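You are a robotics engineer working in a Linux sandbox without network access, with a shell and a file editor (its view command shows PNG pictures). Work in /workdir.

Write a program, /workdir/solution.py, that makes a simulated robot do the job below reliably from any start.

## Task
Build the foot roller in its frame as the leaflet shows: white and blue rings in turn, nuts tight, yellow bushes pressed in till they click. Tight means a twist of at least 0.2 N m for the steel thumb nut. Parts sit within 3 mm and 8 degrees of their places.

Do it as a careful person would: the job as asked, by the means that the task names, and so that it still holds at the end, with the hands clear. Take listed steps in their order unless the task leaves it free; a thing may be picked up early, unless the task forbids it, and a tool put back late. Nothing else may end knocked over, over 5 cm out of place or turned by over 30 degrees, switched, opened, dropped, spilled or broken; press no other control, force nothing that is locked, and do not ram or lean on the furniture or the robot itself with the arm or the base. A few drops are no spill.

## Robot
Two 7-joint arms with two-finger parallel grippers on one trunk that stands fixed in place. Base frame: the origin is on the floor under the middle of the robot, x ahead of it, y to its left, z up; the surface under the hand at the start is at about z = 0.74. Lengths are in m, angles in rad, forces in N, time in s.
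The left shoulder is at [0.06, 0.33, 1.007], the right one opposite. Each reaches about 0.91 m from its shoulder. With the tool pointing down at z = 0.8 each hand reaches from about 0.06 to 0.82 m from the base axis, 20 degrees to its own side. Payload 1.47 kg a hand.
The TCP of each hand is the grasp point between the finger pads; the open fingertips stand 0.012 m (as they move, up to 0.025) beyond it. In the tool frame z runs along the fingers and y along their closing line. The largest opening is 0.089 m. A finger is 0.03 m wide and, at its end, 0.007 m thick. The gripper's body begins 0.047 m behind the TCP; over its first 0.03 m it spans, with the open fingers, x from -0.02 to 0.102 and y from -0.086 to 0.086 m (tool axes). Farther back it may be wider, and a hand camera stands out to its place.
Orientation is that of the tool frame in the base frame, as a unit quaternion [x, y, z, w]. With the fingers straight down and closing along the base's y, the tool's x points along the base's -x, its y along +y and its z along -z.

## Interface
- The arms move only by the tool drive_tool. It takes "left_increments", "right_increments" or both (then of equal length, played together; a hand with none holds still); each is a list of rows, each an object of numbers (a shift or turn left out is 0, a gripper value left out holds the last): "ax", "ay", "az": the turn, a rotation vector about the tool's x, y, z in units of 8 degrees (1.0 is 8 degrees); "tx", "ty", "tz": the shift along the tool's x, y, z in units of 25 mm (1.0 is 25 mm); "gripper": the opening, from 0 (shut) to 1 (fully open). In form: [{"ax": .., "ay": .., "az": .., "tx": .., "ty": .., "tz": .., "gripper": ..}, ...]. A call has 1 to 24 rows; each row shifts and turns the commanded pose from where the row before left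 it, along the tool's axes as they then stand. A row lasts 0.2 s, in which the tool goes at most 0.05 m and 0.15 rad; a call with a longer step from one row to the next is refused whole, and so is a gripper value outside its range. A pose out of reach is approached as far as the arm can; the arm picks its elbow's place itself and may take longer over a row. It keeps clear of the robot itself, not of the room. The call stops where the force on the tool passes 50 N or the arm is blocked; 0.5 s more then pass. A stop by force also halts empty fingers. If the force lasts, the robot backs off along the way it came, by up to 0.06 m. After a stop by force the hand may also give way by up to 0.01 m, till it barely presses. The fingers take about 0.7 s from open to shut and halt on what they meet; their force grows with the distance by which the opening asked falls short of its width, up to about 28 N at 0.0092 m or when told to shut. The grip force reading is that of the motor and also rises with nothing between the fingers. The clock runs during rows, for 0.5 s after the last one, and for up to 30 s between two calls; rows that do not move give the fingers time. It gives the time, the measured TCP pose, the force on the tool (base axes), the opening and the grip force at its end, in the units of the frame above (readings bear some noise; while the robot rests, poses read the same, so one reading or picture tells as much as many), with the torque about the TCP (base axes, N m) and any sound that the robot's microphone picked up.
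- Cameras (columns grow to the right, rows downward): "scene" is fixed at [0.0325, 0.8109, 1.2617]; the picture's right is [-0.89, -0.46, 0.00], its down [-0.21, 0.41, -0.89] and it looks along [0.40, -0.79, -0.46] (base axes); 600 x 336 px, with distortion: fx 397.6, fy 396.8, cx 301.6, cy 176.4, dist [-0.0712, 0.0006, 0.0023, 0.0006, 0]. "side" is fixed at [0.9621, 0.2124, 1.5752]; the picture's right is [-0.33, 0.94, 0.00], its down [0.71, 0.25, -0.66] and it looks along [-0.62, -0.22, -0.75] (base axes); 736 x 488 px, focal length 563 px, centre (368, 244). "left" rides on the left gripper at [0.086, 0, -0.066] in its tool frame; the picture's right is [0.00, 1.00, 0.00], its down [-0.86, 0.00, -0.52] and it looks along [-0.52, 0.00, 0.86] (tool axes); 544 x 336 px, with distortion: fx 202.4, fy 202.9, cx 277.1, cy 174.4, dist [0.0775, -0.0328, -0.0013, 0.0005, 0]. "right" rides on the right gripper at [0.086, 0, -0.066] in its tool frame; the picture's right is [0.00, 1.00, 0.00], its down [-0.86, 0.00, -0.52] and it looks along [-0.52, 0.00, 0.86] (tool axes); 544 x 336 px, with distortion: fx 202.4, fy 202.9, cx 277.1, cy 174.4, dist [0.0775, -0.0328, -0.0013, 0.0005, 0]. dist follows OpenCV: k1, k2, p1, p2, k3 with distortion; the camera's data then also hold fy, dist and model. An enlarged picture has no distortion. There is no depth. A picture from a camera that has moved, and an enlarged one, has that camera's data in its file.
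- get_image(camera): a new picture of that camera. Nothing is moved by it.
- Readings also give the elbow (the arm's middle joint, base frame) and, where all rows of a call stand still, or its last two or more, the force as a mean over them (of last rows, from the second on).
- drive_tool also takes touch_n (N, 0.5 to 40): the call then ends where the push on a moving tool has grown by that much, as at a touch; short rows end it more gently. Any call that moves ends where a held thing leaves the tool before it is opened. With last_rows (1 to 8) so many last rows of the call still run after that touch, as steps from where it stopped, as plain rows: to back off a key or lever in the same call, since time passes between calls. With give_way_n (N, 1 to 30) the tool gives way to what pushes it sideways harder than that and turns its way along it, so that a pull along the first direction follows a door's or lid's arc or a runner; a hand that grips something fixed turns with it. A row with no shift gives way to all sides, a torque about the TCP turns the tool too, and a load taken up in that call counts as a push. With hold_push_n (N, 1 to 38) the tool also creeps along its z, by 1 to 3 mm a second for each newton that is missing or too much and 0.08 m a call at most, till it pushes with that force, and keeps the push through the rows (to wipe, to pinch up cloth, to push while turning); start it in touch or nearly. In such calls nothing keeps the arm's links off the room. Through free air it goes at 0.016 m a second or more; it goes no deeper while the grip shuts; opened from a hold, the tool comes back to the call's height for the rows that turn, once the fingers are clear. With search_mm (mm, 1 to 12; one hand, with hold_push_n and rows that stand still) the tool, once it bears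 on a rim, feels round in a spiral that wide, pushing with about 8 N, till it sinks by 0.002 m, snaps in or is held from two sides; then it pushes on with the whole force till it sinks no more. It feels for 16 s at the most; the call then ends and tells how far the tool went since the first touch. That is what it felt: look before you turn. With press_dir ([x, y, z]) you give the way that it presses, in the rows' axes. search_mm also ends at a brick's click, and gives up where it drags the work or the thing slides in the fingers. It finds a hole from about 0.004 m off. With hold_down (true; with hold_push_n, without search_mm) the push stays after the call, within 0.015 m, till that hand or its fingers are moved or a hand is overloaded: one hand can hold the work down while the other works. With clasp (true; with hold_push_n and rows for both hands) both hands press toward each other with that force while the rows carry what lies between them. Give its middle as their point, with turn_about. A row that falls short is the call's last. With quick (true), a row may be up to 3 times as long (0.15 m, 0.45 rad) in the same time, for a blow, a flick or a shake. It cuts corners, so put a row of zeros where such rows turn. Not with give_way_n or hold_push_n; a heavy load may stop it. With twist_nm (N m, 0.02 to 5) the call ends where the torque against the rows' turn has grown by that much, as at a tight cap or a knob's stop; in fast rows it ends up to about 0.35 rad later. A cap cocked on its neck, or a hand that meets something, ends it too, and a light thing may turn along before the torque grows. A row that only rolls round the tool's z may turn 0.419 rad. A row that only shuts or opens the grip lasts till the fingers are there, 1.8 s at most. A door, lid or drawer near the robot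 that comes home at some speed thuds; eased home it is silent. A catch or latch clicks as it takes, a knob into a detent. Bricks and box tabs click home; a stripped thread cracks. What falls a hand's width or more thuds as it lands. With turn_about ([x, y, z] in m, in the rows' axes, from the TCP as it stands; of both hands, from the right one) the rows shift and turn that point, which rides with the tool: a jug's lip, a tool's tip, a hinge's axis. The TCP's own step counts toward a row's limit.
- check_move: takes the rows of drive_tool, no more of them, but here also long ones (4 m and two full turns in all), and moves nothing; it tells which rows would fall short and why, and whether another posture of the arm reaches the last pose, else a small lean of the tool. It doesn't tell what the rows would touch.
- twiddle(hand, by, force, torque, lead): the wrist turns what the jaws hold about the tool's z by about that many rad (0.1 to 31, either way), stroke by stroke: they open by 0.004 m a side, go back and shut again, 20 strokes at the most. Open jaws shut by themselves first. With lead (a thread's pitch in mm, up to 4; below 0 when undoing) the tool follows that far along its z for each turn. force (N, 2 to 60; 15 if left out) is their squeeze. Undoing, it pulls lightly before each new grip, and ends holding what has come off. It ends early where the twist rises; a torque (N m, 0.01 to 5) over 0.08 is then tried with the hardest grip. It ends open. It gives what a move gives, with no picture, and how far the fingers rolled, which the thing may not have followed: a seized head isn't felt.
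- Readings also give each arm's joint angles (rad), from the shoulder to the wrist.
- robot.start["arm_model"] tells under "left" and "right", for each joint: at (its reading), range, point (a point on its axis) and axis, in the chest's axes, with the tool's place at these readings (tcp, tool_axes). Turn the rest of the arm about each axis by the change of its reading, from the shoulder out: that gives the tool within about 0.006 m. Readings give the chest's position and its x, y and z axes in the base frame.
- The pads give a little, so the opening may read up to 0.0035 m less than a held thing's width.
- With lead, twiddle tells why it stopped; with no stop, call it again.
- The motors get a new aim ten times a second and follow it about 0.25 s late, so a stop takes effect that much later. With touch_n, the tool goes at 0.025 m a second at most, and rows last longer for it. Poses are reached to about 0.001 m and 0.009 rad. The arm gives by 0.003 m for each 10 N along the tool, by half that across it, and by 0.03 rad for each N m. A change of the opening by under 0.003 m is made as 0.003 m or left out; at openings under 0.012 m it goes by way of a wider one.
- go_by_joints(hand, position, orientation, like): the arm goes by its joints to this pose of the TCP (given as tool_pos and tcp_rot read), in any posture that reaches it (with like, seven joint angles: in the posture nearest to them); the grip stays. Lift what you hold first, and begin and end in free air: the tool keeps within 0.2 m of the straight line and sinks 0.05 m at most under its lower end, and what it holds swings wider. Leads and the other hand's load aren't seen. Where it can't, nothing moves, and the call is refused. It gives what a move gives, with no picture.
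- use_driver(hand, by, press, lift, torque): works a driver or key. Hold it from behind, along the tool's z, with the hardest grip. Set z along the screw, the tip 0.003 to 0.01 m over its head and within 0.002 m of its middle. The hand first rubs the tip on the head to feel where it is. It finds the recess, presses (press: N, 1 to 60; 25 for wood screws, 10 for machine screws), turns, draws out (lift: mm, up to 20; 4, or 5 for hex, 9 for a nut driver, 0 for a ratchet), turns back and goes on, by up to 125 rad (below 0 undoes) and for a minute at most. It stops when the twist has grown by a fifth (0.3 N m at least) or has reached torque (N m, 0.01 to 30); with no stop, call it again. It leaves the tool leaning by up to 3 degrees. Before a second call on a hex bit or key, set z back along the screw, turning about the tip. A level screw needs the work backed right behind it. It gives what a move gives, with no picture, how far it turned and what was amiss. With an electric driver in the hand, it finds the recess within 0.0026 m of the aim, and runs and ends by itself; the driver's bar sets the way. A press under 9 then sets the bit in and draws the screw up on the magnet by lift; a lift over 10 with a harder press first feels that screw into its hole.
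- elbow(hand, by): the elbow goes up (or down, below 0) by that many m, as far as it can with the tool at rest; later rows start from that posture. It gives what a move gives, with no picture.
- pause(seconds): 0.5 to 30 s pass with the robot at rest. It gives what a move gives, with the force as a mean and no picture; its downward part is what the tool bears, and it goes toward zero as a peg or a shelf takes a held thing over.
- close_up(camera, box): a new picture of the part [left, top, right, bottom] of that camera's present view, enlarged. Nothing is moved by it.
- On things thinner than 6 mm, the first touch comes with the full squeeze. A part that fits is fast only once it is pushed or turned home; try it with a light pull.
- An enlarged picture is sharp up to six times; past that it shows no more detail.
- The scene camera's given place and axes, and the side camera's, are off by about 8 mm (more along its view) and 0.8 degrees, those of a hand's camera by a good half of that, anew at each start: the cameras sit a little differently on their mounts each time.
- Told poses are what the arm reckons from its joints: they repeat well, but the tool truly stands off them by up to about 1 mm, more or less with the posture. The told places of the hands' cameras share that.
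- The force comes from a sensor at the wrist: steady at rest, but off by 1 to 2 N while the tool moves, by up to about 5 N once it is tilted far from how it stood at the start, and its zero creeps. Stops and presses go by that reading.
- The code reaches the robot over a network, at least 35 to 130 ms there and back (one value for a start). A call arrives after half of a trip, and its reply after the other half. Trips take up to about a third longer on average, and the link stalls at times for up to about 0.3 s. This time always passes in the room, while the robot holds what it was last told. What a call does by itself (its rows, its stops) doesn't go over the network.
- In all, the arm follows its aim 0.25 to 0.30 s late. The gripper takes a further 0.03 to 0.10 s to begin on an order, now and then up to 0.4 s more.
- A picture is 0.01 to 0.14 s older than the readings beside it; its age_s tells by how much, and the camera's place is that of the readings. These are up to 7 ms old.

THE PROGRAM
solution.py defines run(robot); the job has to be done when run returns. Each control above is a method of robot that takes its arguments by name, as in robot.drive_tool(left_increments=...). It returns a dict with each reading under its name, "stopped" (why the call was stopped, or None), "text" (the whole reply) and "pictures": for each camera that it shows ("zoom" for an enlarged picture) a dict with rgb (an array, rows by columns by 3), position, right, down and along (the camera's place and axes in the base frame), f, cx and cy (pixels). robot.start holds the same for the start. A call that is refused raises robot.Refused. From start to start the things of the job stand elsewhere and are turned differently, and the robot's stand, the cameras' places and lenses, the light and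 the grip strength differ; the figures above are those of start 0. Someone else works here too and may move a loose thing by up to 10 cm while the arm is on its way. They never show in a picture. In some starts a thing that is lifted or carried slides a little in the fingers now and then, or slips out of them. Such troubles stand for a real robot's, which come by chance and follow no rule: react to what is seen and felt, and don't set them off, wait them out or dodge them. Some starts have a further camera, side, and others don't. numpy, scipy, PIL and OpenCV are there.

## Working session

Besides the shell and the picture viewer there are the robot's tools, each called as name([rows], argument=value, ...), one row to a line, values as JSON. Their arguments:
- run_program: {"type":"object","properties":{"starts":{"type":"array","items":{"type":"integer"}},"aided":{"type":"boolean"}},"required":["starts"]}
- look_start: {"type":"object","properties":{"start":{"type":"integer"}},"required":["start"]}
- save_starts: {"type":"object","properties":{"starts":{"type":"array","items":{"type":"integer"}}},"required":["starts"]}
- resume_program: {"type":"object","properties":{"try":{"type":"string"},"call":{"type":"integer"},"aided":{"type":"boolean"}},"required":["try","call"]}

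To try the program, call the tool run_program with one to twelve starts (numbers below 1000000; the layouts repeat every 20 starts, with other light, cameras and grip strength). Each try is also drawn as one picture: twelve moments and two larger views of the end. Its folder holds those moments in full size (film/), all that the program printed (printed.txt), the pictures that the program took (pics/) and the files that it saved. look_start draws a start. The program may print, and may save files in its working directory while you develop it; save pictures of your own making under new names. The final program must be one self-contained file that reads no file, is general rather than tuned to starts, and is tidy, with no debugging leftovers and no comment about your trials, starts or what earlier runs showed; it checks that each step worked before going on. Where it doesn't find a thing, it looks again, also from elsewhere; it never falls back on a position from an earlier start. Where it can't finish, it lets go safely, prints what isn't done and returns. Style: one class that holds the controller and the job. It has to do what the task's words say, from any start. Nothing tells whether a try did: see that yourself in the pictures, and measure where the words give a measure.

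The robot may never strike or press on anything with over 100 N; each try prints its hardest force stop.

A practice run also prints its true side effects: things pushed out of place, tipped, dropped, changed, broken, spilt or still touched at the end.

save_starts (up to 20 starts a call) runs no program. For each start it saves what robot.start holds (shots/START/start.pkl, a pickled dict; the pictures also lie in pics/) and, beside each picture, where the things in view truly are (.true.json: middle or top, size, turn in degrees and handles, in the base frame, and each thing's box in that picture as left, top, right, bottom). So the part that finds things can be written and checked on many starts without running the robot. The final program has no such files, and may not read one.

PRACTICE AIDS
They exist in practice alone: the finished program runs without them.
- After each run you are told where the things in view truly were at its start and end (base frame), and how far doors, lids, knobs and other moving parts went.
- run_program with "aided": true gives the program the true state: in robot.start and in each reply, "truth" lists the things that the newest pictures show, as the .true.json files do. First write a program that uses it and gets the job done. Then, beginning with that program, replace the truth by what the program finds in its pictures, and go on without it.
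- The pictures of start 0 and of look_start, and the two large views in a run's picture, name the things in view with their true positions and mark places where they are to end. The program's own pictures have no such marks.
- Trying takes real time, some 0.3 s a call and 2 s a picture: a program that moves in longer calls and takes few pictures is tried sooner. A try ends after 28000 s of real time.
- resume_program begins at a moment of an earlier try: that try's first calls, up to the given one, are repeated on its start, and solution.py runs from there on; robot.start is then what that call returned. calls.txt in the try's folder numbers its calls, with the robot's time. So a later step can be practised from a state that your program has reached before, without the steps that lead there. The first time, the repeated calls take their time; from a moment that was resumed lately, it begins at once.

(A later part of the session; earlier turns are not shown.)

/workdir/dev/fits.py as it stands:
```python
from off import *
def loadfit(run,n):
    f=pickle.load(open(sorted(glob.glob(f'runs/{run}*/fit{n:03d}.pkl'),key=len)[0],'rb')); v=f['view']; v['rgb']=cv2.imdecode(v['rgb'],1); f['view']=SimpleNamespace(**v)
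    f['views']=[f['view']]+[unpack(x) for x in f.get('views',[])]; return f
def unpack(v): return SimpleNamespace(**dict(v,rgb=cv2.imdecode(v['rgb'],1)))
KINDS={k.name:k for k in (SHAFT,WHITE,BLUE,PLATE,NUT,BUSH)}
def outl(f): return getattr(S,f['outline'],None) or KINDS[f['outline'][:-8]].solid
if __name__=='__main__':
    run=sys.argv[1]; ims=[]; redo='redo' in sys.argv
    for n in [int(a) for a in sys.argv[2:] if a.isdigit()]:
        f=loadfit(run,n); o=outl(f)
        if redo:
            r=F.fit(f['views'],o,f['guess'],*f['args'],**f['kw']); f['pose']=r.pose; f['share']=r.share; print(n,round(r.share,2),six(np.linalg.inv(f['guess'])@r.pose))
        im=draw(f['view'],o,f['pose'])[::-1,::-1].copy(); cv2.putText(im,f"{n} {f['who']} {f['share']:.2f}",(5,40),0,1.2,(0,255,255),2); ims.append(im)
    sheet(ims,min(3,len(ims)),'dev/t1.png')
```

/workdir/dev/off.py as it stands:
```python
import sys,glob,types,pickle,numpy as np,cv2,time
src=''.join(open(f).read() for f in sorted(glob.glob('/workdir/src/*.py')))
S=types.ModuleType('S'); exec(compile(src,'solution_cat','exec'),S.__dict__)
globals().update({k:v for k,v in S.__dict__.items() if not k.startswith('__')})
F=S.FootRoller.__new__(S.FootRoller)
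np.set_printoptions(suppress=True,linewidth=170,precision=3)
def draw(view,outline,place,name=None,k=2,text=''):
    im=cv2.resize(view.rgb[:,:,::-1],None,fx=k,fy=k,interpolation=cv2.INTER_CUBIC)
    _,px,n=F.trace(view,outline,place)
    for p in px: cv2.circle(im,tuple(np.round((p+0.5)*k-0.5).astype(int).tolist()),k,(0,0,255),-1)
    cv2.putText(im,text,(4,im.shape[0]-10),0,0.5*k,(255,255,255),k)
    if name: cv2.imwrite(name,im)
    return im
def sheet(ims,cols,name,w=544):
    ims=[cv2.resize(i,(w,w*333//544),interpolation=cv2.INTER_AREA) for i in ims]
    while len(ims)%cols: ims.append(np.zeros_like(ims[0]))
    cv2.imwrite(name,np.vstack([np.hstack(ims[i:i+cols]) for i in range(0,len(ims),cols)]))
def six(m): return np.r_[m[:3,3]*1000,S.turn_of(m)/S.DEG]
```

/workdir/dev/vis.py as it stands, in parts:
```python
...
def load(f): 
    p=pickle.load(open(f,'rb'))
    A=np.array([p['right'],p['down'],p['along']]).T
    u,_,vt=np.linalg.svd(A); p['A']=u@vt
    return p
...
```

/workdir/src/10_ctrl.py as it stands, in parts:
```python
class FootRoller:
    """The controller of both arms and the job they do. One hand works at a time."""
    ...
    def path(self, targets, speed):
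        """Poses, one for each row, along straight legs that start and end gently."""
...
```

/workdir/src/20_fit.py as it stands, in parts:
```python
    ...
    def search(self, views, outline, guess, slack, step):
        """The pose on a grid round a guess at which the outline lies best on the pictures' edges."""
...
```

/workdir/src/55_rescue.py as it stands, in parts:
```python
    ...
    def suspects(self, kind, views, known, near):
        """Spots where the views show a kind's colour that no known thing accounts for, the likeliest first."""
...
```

run_program(starts=[0,1,3,6,10,13], aided=true)

```text
start 0: the program ran to its end; ended at 820 s after 377 calls; force stops 0; side effects: none; picture: runs/020_start0/film.png
truly, at the start (base frame, m): hexagon shaft middle [0.275, -0.015, 0.815], turned -90.0 degrees; knobbed ring middle [0.488, -0.132, 0.749], turned -122.0 degrees; ribbed ring middle [0.243, -0.406, 0.749], turned -174.0 degrees; knobbed ring middle [0.508, 0.088, 0.749], turned 133.0 degrees; ribbed ring middle [0.204, -0.029, 0.749], turned -101.0 degrees; knobbed ring middle [0.531, 0.363, 0.749], turned 121.0 degrees; hexagon shaft middle [0.275, -0.085, 0.815], turned -90.0 degrees; ribbed ring middle [0.307, -0.364, 0.749], turned 50.0 degrees; knobbed ring middle [0.247, 0.103, 0.749], turned 70.0 degrees; ribbed ring middle [0.442, -0.216, 0.749], turned -68.0 degrees; knobbed ring middle [0.527, 0.181, 0.749], turned 70.0 degrees; ribbed ring middle [0.296, -0.216, 0.749], turned -44.0 degrees; side plate middle [0.356, 0.314, 0.745], turned -97.0 degrees; flanged bush middle [0.415, 0.149, 0.748], turned 54.0 degrees; steel thumb nut middle [0.525, -0.267, 0.747], turned -94.0 degrees; flanged bush middle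 [0.384, -0.241, 0.748], turned -35.0 degrees
truly, at the end (base frame, m): hexagon shaft middle [0.405, -0.02, 0.823], turned -90.0 degrees; knobbed ring middle [0.406, -0.02, 0.781], turned -120.0 degrees; ribbed ring middle [0.243, -0.406, 0.749], turned -174.0 degrees; knobbed ring middle [0.405, -0.08, 0.799], turned 59.0 degrees; ribbed ring middle [0.343, -0.115, 0.759], turned -161.0 degrees; knobbed ring middle [0.531, 0.363, 0.749], turned 121.0 degrees; hexagon shaft middle [0.405, -0.08, 0.823], turned -90.0 degrees; ribbed ring middle [0.307, -0.364, 0.749], turned 50.0 degrees; knobbed ring middle [0.247, 0.103, 0.749], turned 70.0 degrees; ribbed ring middle [0.405, -0.08, 0.781], turned -61.0 degrees; knobbed ring middle [0.527, 0.181, 0.749], turned 70.0 degrees; ribbed ring middle [0.406, -0.02, 0.799], turned 60.0 degrees; side plate middle [0.356, 0.314, 0.745], turned -97.0 degrees; flanged bush middle [0.415, 0.149, 0.748], turned 54.0 degrees; steel thumb nut middle [0.525, -0.267, 0.747], turned -94.0 degrees; flanged bush middle [0.384, -0.241, 0.748], turned -35.0 degrees
the blue ring has slipped out of the fingers
the blue ring has slipped out of the fingers
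there is no room to grip the fallen blue ring
there is no room to grip the fallen blue ring
there is no room to grip the fallen blue ring
there is no room to grip the fallen blue ring
there is no room to grip the fallen blue ring
there is no room to grip the fallen blue ring
                                                                                           ~~~~^^^^^^^^^^^^
  File "solution.py", line 1251, in add
    raise ValueError("gave up")
ValueError: gave up

fitted 6 calls 377

start 1: the program ran to its end; ended at 2483 s after 1096 calls; force stops 0; side effects: none; picture: runs/020_start1/film.png
truly, at the start (base frame, m): hexagon shaft middle [0.425, -0.015, 0.815], turned -90.0 degrees; knobbed ring middle [0.581, 0.125, 0.749], turned -110.0 degrees; ribbed ring middle [0.651, -0.196, 0.749], turned -52.0 degrees; knobbed ring middle [0.483, 0.097, 0.749], turned -82.0 degrees; ribbed ring middle [0.444, -0.146, 0.749], turned 55.0 degrees; knobbed ring middle [0.771, 0.285, 0.749], turned -81.0 degrees; hexagon shaft middle [0.425, -0.085, 0.815], turned -90.0 degrees; ribbed ring middle [0.602, -0.29, 0.749], turned -154.0 degrees; knobbed ring middle [0.665, 0.041, 0.749], turned -130.0 degrees; ribbed ring middle [0.62, -0.036, 0.749], turned 81.0 degrees; knobbed ring middle [0.683, 0.281, 0.749], turned -135.0 degrees; ribbed ring middle [0.458, -0.26, 0.749], turned -21.0 degrees; side plate middle [0.399, 0.249, 0.745], turned 93.0 degrees; flanged bush middle [0.387, -0.37, 0.748], turned -115.0 degrees; steel thumb nut middle [0.536, -0.238, 0.747], turned -161.0 degrees; flanged bush middle [0.482, -0.356, 0.748], turned -21.0 degrees
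truly, at the end (base frame, m): hexagon shaft middle [0.555, -0.02, 0.823], turned -90.0 degrees; knobbed ring middle [0.555, -0.02, 0.817], turned -121.0 degrees; ribbed ring middle [0.555, -0.02, 0.799], turned -61.0 degrees; knobbed ring middle [0.555, -0.08, 0.799], turned -59.0 degrees; ribbed ring middle [0.555, -0.08, 0.781], turned -59.0 degrees; knobbed ring middle [0.555, -0.08, 0.835], turned -120.0 degrees; hexagon shaft middle [0.555, -0.08, 0.823], turned -92.0 degrees; ribbed ring middle [0.555, -0.02, 0.835], turned -60.0 degrees; knobbed ring middle [0.555, -0.02, 0.781], turned -121.0 degrees; ribbed ring middle [0.555, -0.08, 0.817], turned 58.0 degrees; knobbed ring middle [0.555, -0.02, 0.853], turned 180.0 degrees; ribbed ring middle [0.555, -0.08, 0.853], turned -1.0 degrees; side plate middle [0.555, -0.05, 0.869], turned 90.0 degrees; flanged bush middle [0.387, -0.37, 0.748], turned -115.0 degrees; steel thumb nut middle [0.555, 0.026, 0.882], turned -125.0 degrees; flanged bush middle [0.482, -0.356, 0.748], turned -21.0 degrees
the blue ring has slipped out of the fingers
the blue ring has slipped out of the fingers
the blue ring has slipped out of the fingers
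the white ring has slipped out of the fingers
the white ring is no longer where it was
the blue ring has slipped out of the fingers
the blue ring has slipped out of the fingers
the white ring has slipped out of the fingers
the white ring has slipped out of the fingers
the thumb nut has slipped out of the fingers
there is no room to grip the fallen thumb nut
there is no room to grip the fallen thumb nut
there is no room to grip the fallen thumb nut
there is no room to grip the fallen thumb nut
there is no room to grip the fallen thumb nut
there is no room to grip the fallen thumb nut
                                                                                           ~~~~^^^^^^^^^^^^
  File "solution.py", line 1251, in add
    raise ValueError("gave up")
ValueError: gave up

fitted 14 calls 1096

start 3: the program ran to its end; ended at 1946 s after 858 calls; force stops 0; side effects: none; picture: runs/020_start3/film.png
truly, at the start (base frame, m): hexagon shaft middle [0.375, 0.135, 0.815], turned -90.0 degrees; knobbed ring middle [0.519, 0.286, 0.749], turned -94.0 degrees; ribbed ring middle [0.424, 0.155, 0.749], turned -94.0 degrees; knobbed ring middle [0.44, 0.249, 0.749], turned 54.0 degrees; ribbed ring middle [0.565, -0.049, 0.749], turned 101.0 degrees; knobbed ring middle [0.5, 0.564, 0.749], turned -35.0 degrees; hexagon shaft middle [0.375, 0.065, 0.815], turned -90.0 degrees; ribbed ring middle [0.496, -0.261, 0.749], turned -60.0 degrees; knobbed ring middle [0.369, 0.478, 0.749], turned -21.0 degrees; ribbed ring middle [0.38, -0.289, 0.749], turned 64.0 degrees; knobbed ring middle [0.61, 0.449, 0.749], turned 178.0 degrees; ribbed ring middle [0.493, -0.125, 0.749], turned -105.0 degrees; side plate middle [0.358, 0.287, 0.745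], turned 93.0 degrees; flanged bush middle [0.615, -0.101, 0.748], turned -98.0 degrees; steel thumb nut middle [0.47, -0.039, 0.747], turned 105.0 degrees; flanged bush middle [0.417, -0.211, 0.748], turned -110.0 degrees
truly, at the end (base frame, m): hexagon shaft middle [0.505, 0.131, 0.823], turned -90.0 degrees; knobbed ring middle [0.505, 0.131, 0.781], turned -122.0 degrees; ribbed ring middle [0.505, 0.131, 0.799], turned -123.0 degrees; knobbed ring middle [0.505, 0.07, 0.799], turned -3.0 degrees; ribbed ring middle [0.505, 0.07, 0.781], turned 57.0 degrees; knobbed ring middle [0.505, 0.13, 0.853], turned -180.0 degrees; hexagon shaft middle [0.505, 0.07, 0.823], turned -90.0 degrees; ribbed ring middle [0.505, 0.13, 0.835], turned -61.0 degrees; knobbed ring middle [0.505, 0.07, 0.835], turned -60.0 degrees; ribbed ring middle [0.505, 0.07, 0.853], turned 60.0 degrees; knobbed ring middle [0.505, 0.131, 0.817], turned -123.0 degrees; ribbed ring middle [0.505, 0.07, 0.817], turned -123.0 degrees; side plate middle [0.505, 0.1, 0.869], turned 90.0 degrees; flanged bush middle [0.615, -0.101, 0.748], turned -98.0 degrees; steel thumb nut middle [0.505, 0.176, 0.882], turned 149.0 degrees; flanged bush middle [0.417, -0.211, 0.748], turned -110.0 degrees
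the blue ring has slipped out of the fingers
the white ring is no longer where it was
the blue ring has slipped out of the fingers
the white ring has slipped out of the fingers
the white ring has slipped out of the fingers
the blue ring has slipped out of the fingers
the blue ring has slipped out of the fingers
the thumb nut has slipped out of the fingers
there is no room to grip the fallen thumb nut
there is no room to grip the fallen thumb nut
there is no room to grip the fallen thumb nut
there is no room to grip the fallen thumb nut
there is no room to grip the fallen thumb nut
there is no room to grip the fallen thumb nut
                                                                                           ~~~~^^^^^^^^^^^^
  File "solution.py", line 1251, in add
    raise ValueError("gave up")
ValueError: gave up

fitted 14 calls 858

start 6: the program ran to its end; ended at 40 s after 22 calls; force stops 0; side effects: none; picture: runs/020_start6/film.png
truly, at the start (base frame, m): hexagon shaft middle [0.425, 0.085, 0.815], turned -90.0 degrees; knobbed ring middle [0.655, 0.187, 0.749], turned -76.0 degrees; ribbed ring middle [0.477, -0.263, 0.749], turned 169.0 degrees; knobbed ring middle [0.534, 0.195, 0.749], turned 49.0 degrees; ribbed ring middle [0.511, -0.352, 0.749], turned -173.0 degrees; knobbed ring middle [0.656, 0.428, 0.749], turned -119.0 degrees; hexagon shaft middle [0.425, 0.015, 0.815], turned -90.0 degrees; ribbed ring middle [0.54, -0.246, 0.749], turned 160.0 degrees; knobbed ring middle [0.427, 0.25, 0.749], turned 108.0 degrees; ribbed ring middle [0.655, -0.036, 0.749], turned -177.0 degrees; knobbed ring middle [0.687, 0.292, 0.749], turned 31.0 degrees; ribbed ring middle [0.64, -0.356, 0.749], turned -60.0 degrees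; side plate middle [0.491, 0.469, 0.745], turned -144.0 degrees; flanged bush middle [0.715, -0.302, 0.748], turned -131.0 degrees; steel thumb nut middle [0.371, -0.228, 0.747], turned -103.0 degrees; flanged bush middle [0.635, 0.036, 0.748], turned 67.0 degrees
truly, at the end (base frame, m): hexagon shaft middle [0.425, 0.085, 0.815], turned -90.0 degrees; knobbed ring middle [0.655, 0.187, 0.749], turned -76.0 degrees; ribbed ring middle [0.477, -0.263, 0.749], turned 169.0 degrees; knobbed ring middle [0.534, 0.195, 0.749], turned 49.0 degrees; ribbed ring middle [0.511, -0.352, 0.749], turned -173.0 degrees; knobbed ring middle [0.656, 0.428, 0.749], turned -119.0 degrees; hexagon shaft middle [0.425, 0.015, 0.815], turned -90.0 degrees; ribbed ring middle [0.54, -0.246, 0.749], turned 160.0 degrees; knobbed ring middle [0.427, 0.25, 0.749], turned 108.0 degrees; ribbed ring middle [0.655, -0.036, 0.749], turned -177.0 degrees; knobbed ring middle [0.687, 0.292, 0.749], turned 31.0 degrees; ribbed ring middle [0.64, -0.356, 0.749], turned -60.0 degrees; side plate middle [0.491, 0.469, 0.745], turned -144.0 degrees; flanged bush middle [0.715, -0.302, 0.748], turned -131.0 degrees; steel thumb nut middle [0.371, -0.228, 0.747], turned -103.0 degrees; flanged bush middle [0.635, 0.036, 0.748], turned 67.0 degrees
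^^^^^
  File "solution.py", line 750, in calibrate
    raise RuntimeError(f"the {self.hand} camera did not see the frame well enough")
RuntimeError: the right camera did not see the frame well enough

fitted 0 calls 22

start 10: the program ran to its end; ended at 1276 s after 589 calls; force stops 0; side effects: none; picture: runs/020_start10/film.png
truly, at the start (base frame, m): hexagon shaft middle [0.375, 0.085, 0.815], turned -90.0 degrees; knobbed ring middle [0.484, 0.352, 0.749], turned 119.0 degrees; ribbed ring middle [0.471, -0.287, 0.749], turned 61.0 degrees; knobbed ring middle [0.507, 0.527, 0.749], turned 100.0 degrees; ribbed ring middle [0.348, -0.099, 0.749], turned 40.0 degrees; knobbed ring middle [0.486, 0.218, 0.749], turned 41.0 degrees; hexagon shaft middle [0.375, 0.015, 0.815], turned -90.0 degrees; ribbed ring middle [0.733, -0.19, 0.749], turned 111.0 degrees; knobbed ring middle [0.602, 0.11, 0.749], turned 44.0 degrees; ribbed ring middle [0.322, 0.06, 0.749], turned 142.0 degrees; knobbed ring middle [0.347, 0.436, 0.749], turned -128.0 degrees; ribbed ring middle [0.556, -0.113, 0.749], turned -158.0 degrees; side plate middle [0.343, 0.258, 0.745], turned 97.0 degrees; flanged bush middle [0.627, -0.002, 0.748], turned 41.0 degrees; steel thumb nut middle [0.374, -0.266, 0.747], turned -90.0 degrees; flanged bush middle [0.652, -0.324, 0.748], turned 24.0 degrees
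truly, at the end (base frame, m): hexagon shaft middle [0.505, 0.08, 0.823], turned -91.0 degrees; knobbed ring middle [0.505, 0.08, 0.817], turned 60.0 degrees; ribbed ring middle [0.505, 0.02, 0.853], turned 60.0 degrees; knobbed ring middle [0.505, 0.08, 0.853], turned 59.0 degrees; ribbed ring middle [0.505, 0.02, 0.817], turned 60.0 degrees; knobbed ring middle [0.505, 0.02, 0.799], turned -61.0 degrees; hexagon shaft middle [0.505, 0.02, 0.823], turned -91.0 degrees; ribbed ring middle [0.505, 0.08, 0.835], turned 179.0 degrees; knobbed ring middle [0.505, 0.08, 0.781], turned 58.0 degrees; ribbed ring middle [0.505, 0.08, 0.799], turned -120.0 degrees; knobbed ring middle [0.505, 0.02, 0.835], turned 180.0 degrees; ribbed ring middle [0.505, 0.02, 0.781], turned -121.0 degrees; side plate middle [0.505, 0.05, 0.869], turned 90.0 degrees; flanged bush middle [0.627, -0.002, 0.748], turned 41.0 degrees; steel thumb nut middle [0.454, -0.083, 0.747], turned -134.0 degrees; flanged bush middle [0.652, -0.324, 0.748], turned 24.0 degrees
the blue ring has slipped out of the fingers
the blue ring has slipped out of the fingers
the blue ring has slipped out of the fingers
the blue ring has slipped out of the fingers
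the blue ring has slipped out of the fingers
the white ring has slipped out of the fingers
the white ring has slipped out of the fingers
the thumb nut has slipped out of the fingers
the fingers met something at the thumb nut
the fingers met something at the thumb nut
the fingers met something at the thumb nut
the fingers met something at the thumb nut
the fingers met something at the thumb nut
the fingers met something at the thumb nut
                                                                                           ~~~~^^^^^^^^^^^^
  File "solution.py", line 1251, in add
    raise ValueError("gave up")
ValueError: gave up

fitted 14 calls 589

start 13: the program ran to its end; ended at 1763 s after 796 calls; force stops 0; side effects: none; picture: runs/020_start13/film.png
truly, at the start (base frame, m): hexagon shaft middle [0.425, 0.035, 0.815], turned -90.0 degrees; knobbed ring middle [0.424, 0.341, 0.749], turned 101.0 degrees; ribbed ring middle [0.491, -0.172, 0.749], turned -15.0 degrees; knobbed ring middle [0.524, 0.156, 0.749], turned 144.0 degrees; ribbed ring middle [0.69, -0.048, 0.749], turned 169.0 degrees; knobbed ring middle [0.631, 0.185, 0.749], turned -21.0 degrees; hexagon shaft middle [0.425, -0.035, 0.815], turned -90.0 degrees; ribbed ring middle [0.648, -0.31, 0.749], turned 29.0 degrees; knobbed ring middle [0.672, 0.028, 0.749], turned -57.0 degrees; ribbed ring middle [0.58, -0.172, 0.749], turned -47.0 degrees; knobbed ring middle [0.399, 0.154, 0.749], turned -103.0 degrees; ribbed ring middle [0.526, -0.362, 0.749], turned 120.0 degrees; side plate middle [0.701, 0.316, 0.745], turned 135.0 degrees; flanged bush middle [0.645, -0.188, 0.748], turned -54.0 degrees; steel thumb nut middle [0.465, -0.243, 0.747], turned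 77.0 degrees; flanged bush middle [0.46, -0.335, 0.748], turned 111.0 degrees
truly, at the end (base frame, m): hexagon shaft middle [0.555, 0.03, 0.823], turned -90.0 degrees; knobbed ring middle [0.555, 0.03, 0.853], turned 120.0 degrees; ribbed ring middle [0.555, -0.03, 0.817], turned -1.0 degrees; knobbed ring middle [0.555, -0.03, 0.799], turned 179.0 degrees; ribbed ring middle [0.555, -0.029, 0.781], turned -120.0 degrees; knobbed ring middle [0.555, 0.03, 0.817], turned -60.0 degrees; hexagon shaft middle [0.555, -0.03, 0.823], turned -90.0 degrees; ribbed ring middle [0.555, 0.03, 0.835], turned 59.0 degrees; knobbed ring middle [0.555, 0.03, 0.781], turned -60.0 degrees; ribbed ring middle [0.555, 0.03, 0.799], turned -60.0 degrees; knobbed ring middle [0.555, -0.03, 0.835], turned -120.0 degrees; ribbed ring middle [0.555, -0.03, 0.853], turned 179.0 degrees; side plate middle [0.555, 0.0, 0.869], turned 90.0 degrees; flanged bush middle [0.645, -0.188, 0.748], turned -54.0 degrees; steel thumb nut middle [0.391, -0.084, 0.747], turned -20.0 degrees; flanged bush middle [0.46, -0.335, 0.748], turned 111.0 degrees
the blue ring has slipped out of the fingers
the blue ring has slipped out of the fingers
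the blue ring has slipped out of the fingers
the blue ring has slipped out of the fingers
the blue ring has slipped out of the fingers
the thumb nut has slipped out of the fingers
the thumb nut has slipped out of the fingers
there is no room to grip the fallen thumb nut
there is no room to grip the fallen thumb nut
there is no room to grip the fallen thumb nut
there is no room to grip the fallen thumb nut
there is no room to grip the fallen thumb nut
there is no room to grip the fallen thumb nut
                                                                                           ~~~~^^^^^^^^^^^^
  File "solution.py", line 1251, in add
    raise ValueError("gave up")
ValueError: gave up

fitted 14 calls 796
```

```bash
cd /workdir; grep "^ fit" runs/020_start6/log.txt | cut -c1-90; for s in 0 1 3 10 13; do echo "== $s"; grep -E "examine|righting" runs/020_start$s/log.txt | sed 's/d\[[^]]*\] //; s/examine //; s/np.float64//g' | awk '!/^ righting/{k=$4 $5 $6} {print}' | cut -c1-150 | awk '{k=$0; sub(/^ fit[0-9]+/,"",k); k=substr(k,1,12) substr(k,length(k)-30); if(!(k in seen)||/righting.*yaw/){seen[k]=1; print}}' | head -24; done
```

```text
 fit1 calibrate frame 1.00 d[1.6, -2.5, 11.6, -0.1, -0.0, 0.0] at[551.6, 45.5, 765.6]
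 fit2 calibrate frame 0.59 d[3.3, -0.9, 10.1, 1.6, 0.5, -0.8] at[554.9, 44.6, 764.1]
 fit3 calibrate frame 1.00 d[4.5, 0.3, 12.2, -0.0, -0.1, 0.0] at[556.1, 45.8, 766.2]
 fit4 calibrate frame 0.58 d[4.5, 1.1, 12.3, -3.8, -0.2, 0.2] at[556.0, 46.6, 766.3]
 fit5 calibrate frame 0.99 d[0.5, 1.8, 12.5, -0.2, 0.0, 0.1] at[552.1, 47.3, 766.5]
 fit6 calibrate frame 0.59 d[9.3, 4.2, 10.3, 3.4, -0.3, -0.1] at[560.9, 49.7, 764.3]
 fit7 calibrate frame 0.99 d[7.8, 7.3, 12.7, 0.3, -0.2, 0.2] at[559.4, 52.8, 766.7]
 fit8 calibrate frame 1.00 d[3.5, 9.1, 12.1, 0.0, 0.1, 0.0] at[555.1, 54.6, 766.1]
== 0
 fit40 blue_ring 0.52 at[333.2, 34.4, 747.1] tilt175 [0.46, 0.43, 0.59, 0.61] [('ribbed', [0.334, 0.035, 0.749], 0)]
 fit54 blue_ring 0.70 at[342.3, -114.0, 758.9] tilt90 [0.6, 0.74, 0.67, 0.75] [('ribbed', [0.343, -0.115, 0.759], 90)]
 righting right None
 righting left None
== 1
 fit32 blue_ring 0.50 at[728.6, -20.0, 750.0] tilt175 [0.51, 0.44, 0.49, 0.65] [('ribbed', [0.73, -0.019, 0.749], 180)]
 fit38 blue_ring 0.51 at[482.0, -125.4, 750.1] tilt175 [0.49, 0.38, 0.53, 0.65] [('ribbed', [0.483, -0.125, 0.749], 0)]
 fit52 blue_ring 0.55 at[654.4, -40.9, 749.5] tilt177 [0.61, 0.53, 0.57, 0.43] [('ribbed', [0.655, -0.041, 0.749], 0)]
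 fit62 white_ring 0.61 at[485.0, 99.8, 747.3] tilt178 [0.61, 0.6, 0.61, 0.61] [('knobbe', [0.485, 0.1, 0.749], 0)]
 fit84 blue_ring 0.52 at[627.2, -51.6, 749.9] tilt175 [0.48, 0.35, 0.59, 0.56] [('ribbed', [0.628, -0.051, 0.749], 180)]
 fit90 blue_ring 0.46 at[772.9, -38.6, 750.2] tilt173 [0.41, 0.61, 0.44, 0.48] [('ribbed', [0.773, -0.039, 0.749], 180)]
 fit104 white_ring 0.53 at[606.5, -102.4, 757.5] tilt152 [0.52, 0.46, 0.54, 0.57] [('knobbe', [0.607, -0.102, 0.757], 151)]
 righting right ((-3.91), [604.4, -102.4, 781.2], 'yaw-179 lean-0.30 put0.18')
 fit106 white_ring 0.58 at[676.7, -100.4, 749.0] tilt172 [0.83, 0.52, 0.52, 0.64] [('knobbe', [0.676, -0.1, 0.749], 180)]
 fit112 white_ring 0.72 at[628.1, -148.6, 749.5] tilt179 [0.8, 0.78, 0.59, 0.65] [('knobbe', [0.629, -0.148, 0.749], 180)]
 fit141 thumb_nut 0.33 at[522.5, -157.2, 741.8] tilt154 [0.3, 0.37, 0.33, 0.33] []
 fit142 thumb_nut 0.31 at[591.3, -158.7, 744.8] tilt145 [0.34, 0.28, 0.19, 0.35] []
 fit143 thumb_nut 0.37 at[790.6, -140.4, 759.1] tilt93 [0.44, 0.64, 0.29, 0.14] []
 fit144 thumb_nut 0.45 at[790.1, -159.6, 748.8] tilt93 [0.49, 0.65, 0.26, 0.41] []
 righting right None
 righting left None
 fit148 thumb_nut 0.33 at[522.4, -157.5, 740.7] tilt161 [0.29, 0.35, 0.32, 0.34] []
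 fit149 thumb_nut 0.31 at[591.3, -158.6, 744.9] tilt144 [0.34, 0.28, 0.17, 0.34] []
 fit150 thumb_nut 0.35 at[790.7, -140.5, 759.1] tilt94 [0.39, 0.64, 0.31, 0.18] []
 fit151 thumb_nut 0.59 at[789.9, -163.2, 749.0] tilt93 [0.56, 0.64, 0.18, 0.62] []
 fit155 thumb_nut 0.31 at[519.4, -158.3, 743.6] tilt158 [0.26, 0.32, 0.3, 0.35] []
 fit156 thumb_nut 0.30 at[591.5, -158.9, 744.5] tilt144 [0.31, 0.3, 0.19, 0.34] []
 fit157 thumb_nut 0.32 at[790.6, -140.5, 759.3] tilt94 [0.31, 0.63, 0.32, 0.22] []
 fit158 thumb_nut 0.48 at[790.2, -156.8, 749.8] tilt93 [0.47, 0.61, 0.23, 0.5] []
== 3
 fit30 blue_ring 0.46 at[457.7, 10.2, 754.0] tilt155 [0.5, 0.32, 0.43, 0.48] [('ribbed', [0.458, 0.01, 0.756], 157)]
 righting left ((-3.73), [445.1, 10.8, 775.5], 'yaw177 lean0.90 put0.46')
 fit32 blue_ring 0.46 at[404.3, -99.9, 748.9] tilt175 [0.46, 0.54, 0.46, 0.41] [('ribbed', [0.404, -0.101, 0.749], 180)]
 fit56 blue_ring 0.56 at[605.3, 12.0, 748.3] tilt176 [0.58, 0.54, 0.57, 0.52] [('ribbed', [0.606, 0.011, 0.749], 0)]
 fit66 white_ring 0.52 at[547.1, 108.8, 755.1] tilt155 [0.61, 0.59, 0.42, 0.45] [('knobbe', [0.548, 0.108, 0.757], 27)]
 righting left ((-3.34), [565.2, 105.3, 770.2], 'yaw169 lean-0.50 put-0.08')
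 fit68 white_ring 0.68 at[626.4, 140.2, 747.5] tilt176 [0.72, 0.64, 0.54, 0.71] [('knobbe', [0.628, 0.14, 0.749], 0)]
 fit74 white_ring 0.55 at[563.1, 165.7, 751.6] tilt165 [0.67, 0.57, 0.24, 0.54] [('knobbe', [0.565, 0.165, 0.753], 168)]
 righting left ((-4.0), [572.0, 164.2, 773.6], 'yaw171 lean-0.00 put0.27')
 fit76 white_ring 0.62 at[628.4, 172.3, 747.2] tilt179 [0.85, 0.57, 0.59, 0.65] [('knobbe', [0.63, 0.171, 0.749], 180)]
 fit86 blue_ring 0.55 at[593.2, 58.2, 748.9] tilt174 [0.6, 0.44, 0.59, 0.51] [('ribbed', [0.594, 0.058, 0.749], 0)]
 fit92 blue_ring 0.42 at[592.3, 97.0, 747.0] tilt177 [0.43, 0.41, 0.39, 0.46] [('ribbed', [0.593, 0.097, 0.749], 0)]
 fit124 thumb_nut 0.51 at[695.9, -112.9, 745.8] tilt87 [0.51, 0.51, 0.11, 0.54] []
 righting right None
 righting left None
 fit128 thumb_nut 0.26 at[691.7, -123.7, 741.8] tilt84 [0.27, 0.24, 0.21, 0.44] []
 fit129 thumb_nut 0.47 at[710.4, 69.8, 742.5] tilt89 [0.55, 0.61, 0.24, 0.38] []
 fit133 thumb_nut 0.37 at[695.2, -120.9, 746.1] tilt86 [0.69, 0.36, 0.11, 0.37] []
 fit134 thumb_nut 0.44 at[707.2, 104.8, 757.2] tilt91 [0.67, 0.31, 0.16, 0.57] []
 fit138 thumb_nut 0.26 at[691.9, -123.4, 742.2] tilt83 [0.26, 0.27, 0.25, 0.49] []
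 fit139 thumb_nut 0.41 at[698.5, 2.0, 747.4] tilt93 [0.47, 0.68, 0.3, 0.35] []
 fit143 thumb_nut 0.27 at[691.8, -123.0, 743.2] tilt84 [0.24, 0.3, 0.22, 0.47] []
 fit144 thumb_nut 0.58 at[706.9, 101.2, 748.0] tilt94 [0.6, 0.72, 0.3, 0.55] []
 fit148 thumb_nut 0.47 at[695.0, -121.6, 745.5] tilt87 [0.51, 0.51, 0.11, 0.43] []
== 10
 fit45 blue_ring 0.54 at[413.4, -100.2, 749.2] tilt177 [0.53, 0.59, 0.55, 0.42] [('ribbed', [0.413, -0.1, 0.749], 0)]
 fit59 blue_ring 0.58 at[594.5, -52.7, 749.6] tilt175 [0.62, 0.58, 0.57, 0.42] [('ribbed', [0.595, -0.052, 0.749], 0)]
 fit65 blue_ring 0.56 at[593.6, 62.5, 749.6] tilt175 [0.61, 0.56, 0.57, 0.43] [('ribbed', [0.594, 0.063, 0.749], 0)]
 fit82 white_ring 0.64 at[632.4, 136.0, 747.2] tilt174 [0.83, 0.63, 0.65, 0.61] [('knobbe', [0.633, 0.136, 0.749], 180)]
 fit88 white_ring 0.67 at[594.4, 79.0, 746.9] tilt177 [0.77, 0.65, 0.66, 0.68] [('knobbe', [0.594, 0.079, 0.749], 180)]
 fit111 thumb_nut 0.60 at[455.1, -84.0, 746.9] tilt6 [0.58, 0.68, 0.52, 0.62] [('steel ', [0.454, -0.083, 0.747], 180)]
== 13
 fit32 blue_ring 0.47 at[628.0, -47.0, 749.6] tilt175 [0.5, 0.41, 0.45, 0.62] [('ribbed', [0.628, -0.046, 0.749], 0)]
 fit54 blue_ring 0.49 at[468.4, -132.4, 749.4] tilt176 [0.44, 0.56, 0.54, 0.41] [('ribbed', [0.469, -0.132, 0.749], 0)]
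 fit60 blue_ring 0.49 at[581.3, -149.6, 749.3] tilt4 [0.48, 0.43, 0.65, 0.51] [('ribbed', [0.582, -0.148, 0.749], 0)]
 fit66 blue_ring 0.46 at[580.0, -143.3, 749.7] tilt174 [0.45, 0.38, 0.62, 0.46] [('ribbed', [0.581, -0.142, 0.749], 0)]
 fit82 blue_ring 0.51 at[646.5, -96.0, 749.4] tilt174 [0.46, 0.38, 0.55, 0.55] [('ribbed', [0.647, -0.094, 0.749], 0)]
 fit110 thumb_nut 0.65 at[690.8, 8.7, 748.7] tilt3 [0.72, 0.7, 0.59, 0.56] []
 fit122 thumb_nut 0.51 at[777.2, -193.0, 745.7] tilt87 [0.51, 0.51, 0.11, 0.6] []
 righting right None
 righting left None
 fit126 thumb_nut 0.35 at[777.8, -188.5, 746.3] tilt85 [0.51, 0.38, 0.09, 0.31] []
 fit127 thumb_nut 0.31 at[522.0, -114.2, 743.2] tilt158 [0.27, 0.24, 0.35, 0.38] []
 fit128 thumb_nut 0.26 at[773.0, -144.2, 757.0] tilt92 [0.31, 0.39, 0.2, 0.08] []
 fit129 thumb_nut 0.33 at[583.8, -110.5, 742.1] tilt157 [0.4, 0.23, 0.33, 0.33] []
 fit130 thumb_nut 0.44 at[781.3, -63.1, 747.9] tilt92 [0.47, 0.53, 0.25, 0.4] []
 fit134 thumb_nut 0.43 at[778.2, -183.1, 746.0] tilt87 [0.36, 0.51, 0.11, 0.64] []
 fit138 thumb_nut 0.51 at[777.4, -189.9, 746.0] tilt86 [0.51, 0.52, 0.11, 0.64] []
 fit142 thumb_nut 0.51 at[777.6, -189.5, 745.5] tilt87 [0.51, 0.52, 0.11, 0.67] []
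```

```bash
cd /workdir && for s in 1 3 13 10; do grep -A60 "nut has slipped" runs/020_start$s/log.txt | grep suspects | head -2 | cut -c1-220; done; cat > dev/sus.py <<'E'
from fits import *
import zlib,io
class U(pickle.Unpickler):
    def persistent_load(s,n): return KINDS[n]
def job_of(b):
    J=S.FootRoller.__new__(S.FootRoller); vars(J).update(U(io.BytesIO(zlib.decompress(b))).load()); return J
def loadsus(run,n):
    f=pickle.load(open(f'runs/{run}/sus{n:03d}.pkl','rb')); f['views']=[unpack(v) for v in f['views']]; f['job']=job_of(f['state']); f['kind']=KINDS[f['kind']]
    f['known']=[SimpleNamespace(kind=KINDS[k],pose=p) for k,p in f['known']]; return f
E
python3 - <<'E'
import sys,re; sys.path.insert(0,'/workdir/dev')
from sus import *
ims=[]
for s,k in ((1,0),(3,0),(13,1)):
    t=open(f'runs/020_start{s}/log.txt').read().split('nut has slipped')[1+k]
    n=int(re.search(r'suspects(\d+)',t)[1]); f=loadsus(f'020_start{s}',n)
    ims+=[v.rgb[::-1,::-1,::-1].copy() for v in f['views'][:3]]
sheet(ims,3,'dev/t1.png',w=620)
E
```

```text
 suspects140 [[526, -156, 752], [584, -156, 752], [786, -128, 752], [784, -154, 752], [778, -244, 752], [790, -70, 752]] near [555.0, -127.0]
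 suspects123 [[684, -112, 752], [476, -6, 752], [686, -54, 752], [534, -6, 752], [688, -32, 752], [690, -6, 752]] near [505.0, 26.0]
 suspects127 [[686, -112, 752], [698, 52, 752], [696, 32, 752], [708, 160, 752], [702, 108, 752], [694, 12, 752]] near [505.0, 26.0]
 suspects109 [[690, 8, 752], [526, 106, 752], [786, 60, 752], [788, 82, 752], [784, 40, 752], [582, 106, 752]] near [556.0, 76.0]
 suspects121 [[766, -204, 752], [526, -106, 752], [584, -106, 752], [392, -86, 752], [768, -128, 752], [776, -44, 752]] near [555.0, -76.0]
 suspects110 [[456, -84, 752], [476, -56, 752], [736, 80, 752], [534, -56, 752], [734, 116, 752], [742, -44, 752]] near [506.0, -27.0]
```

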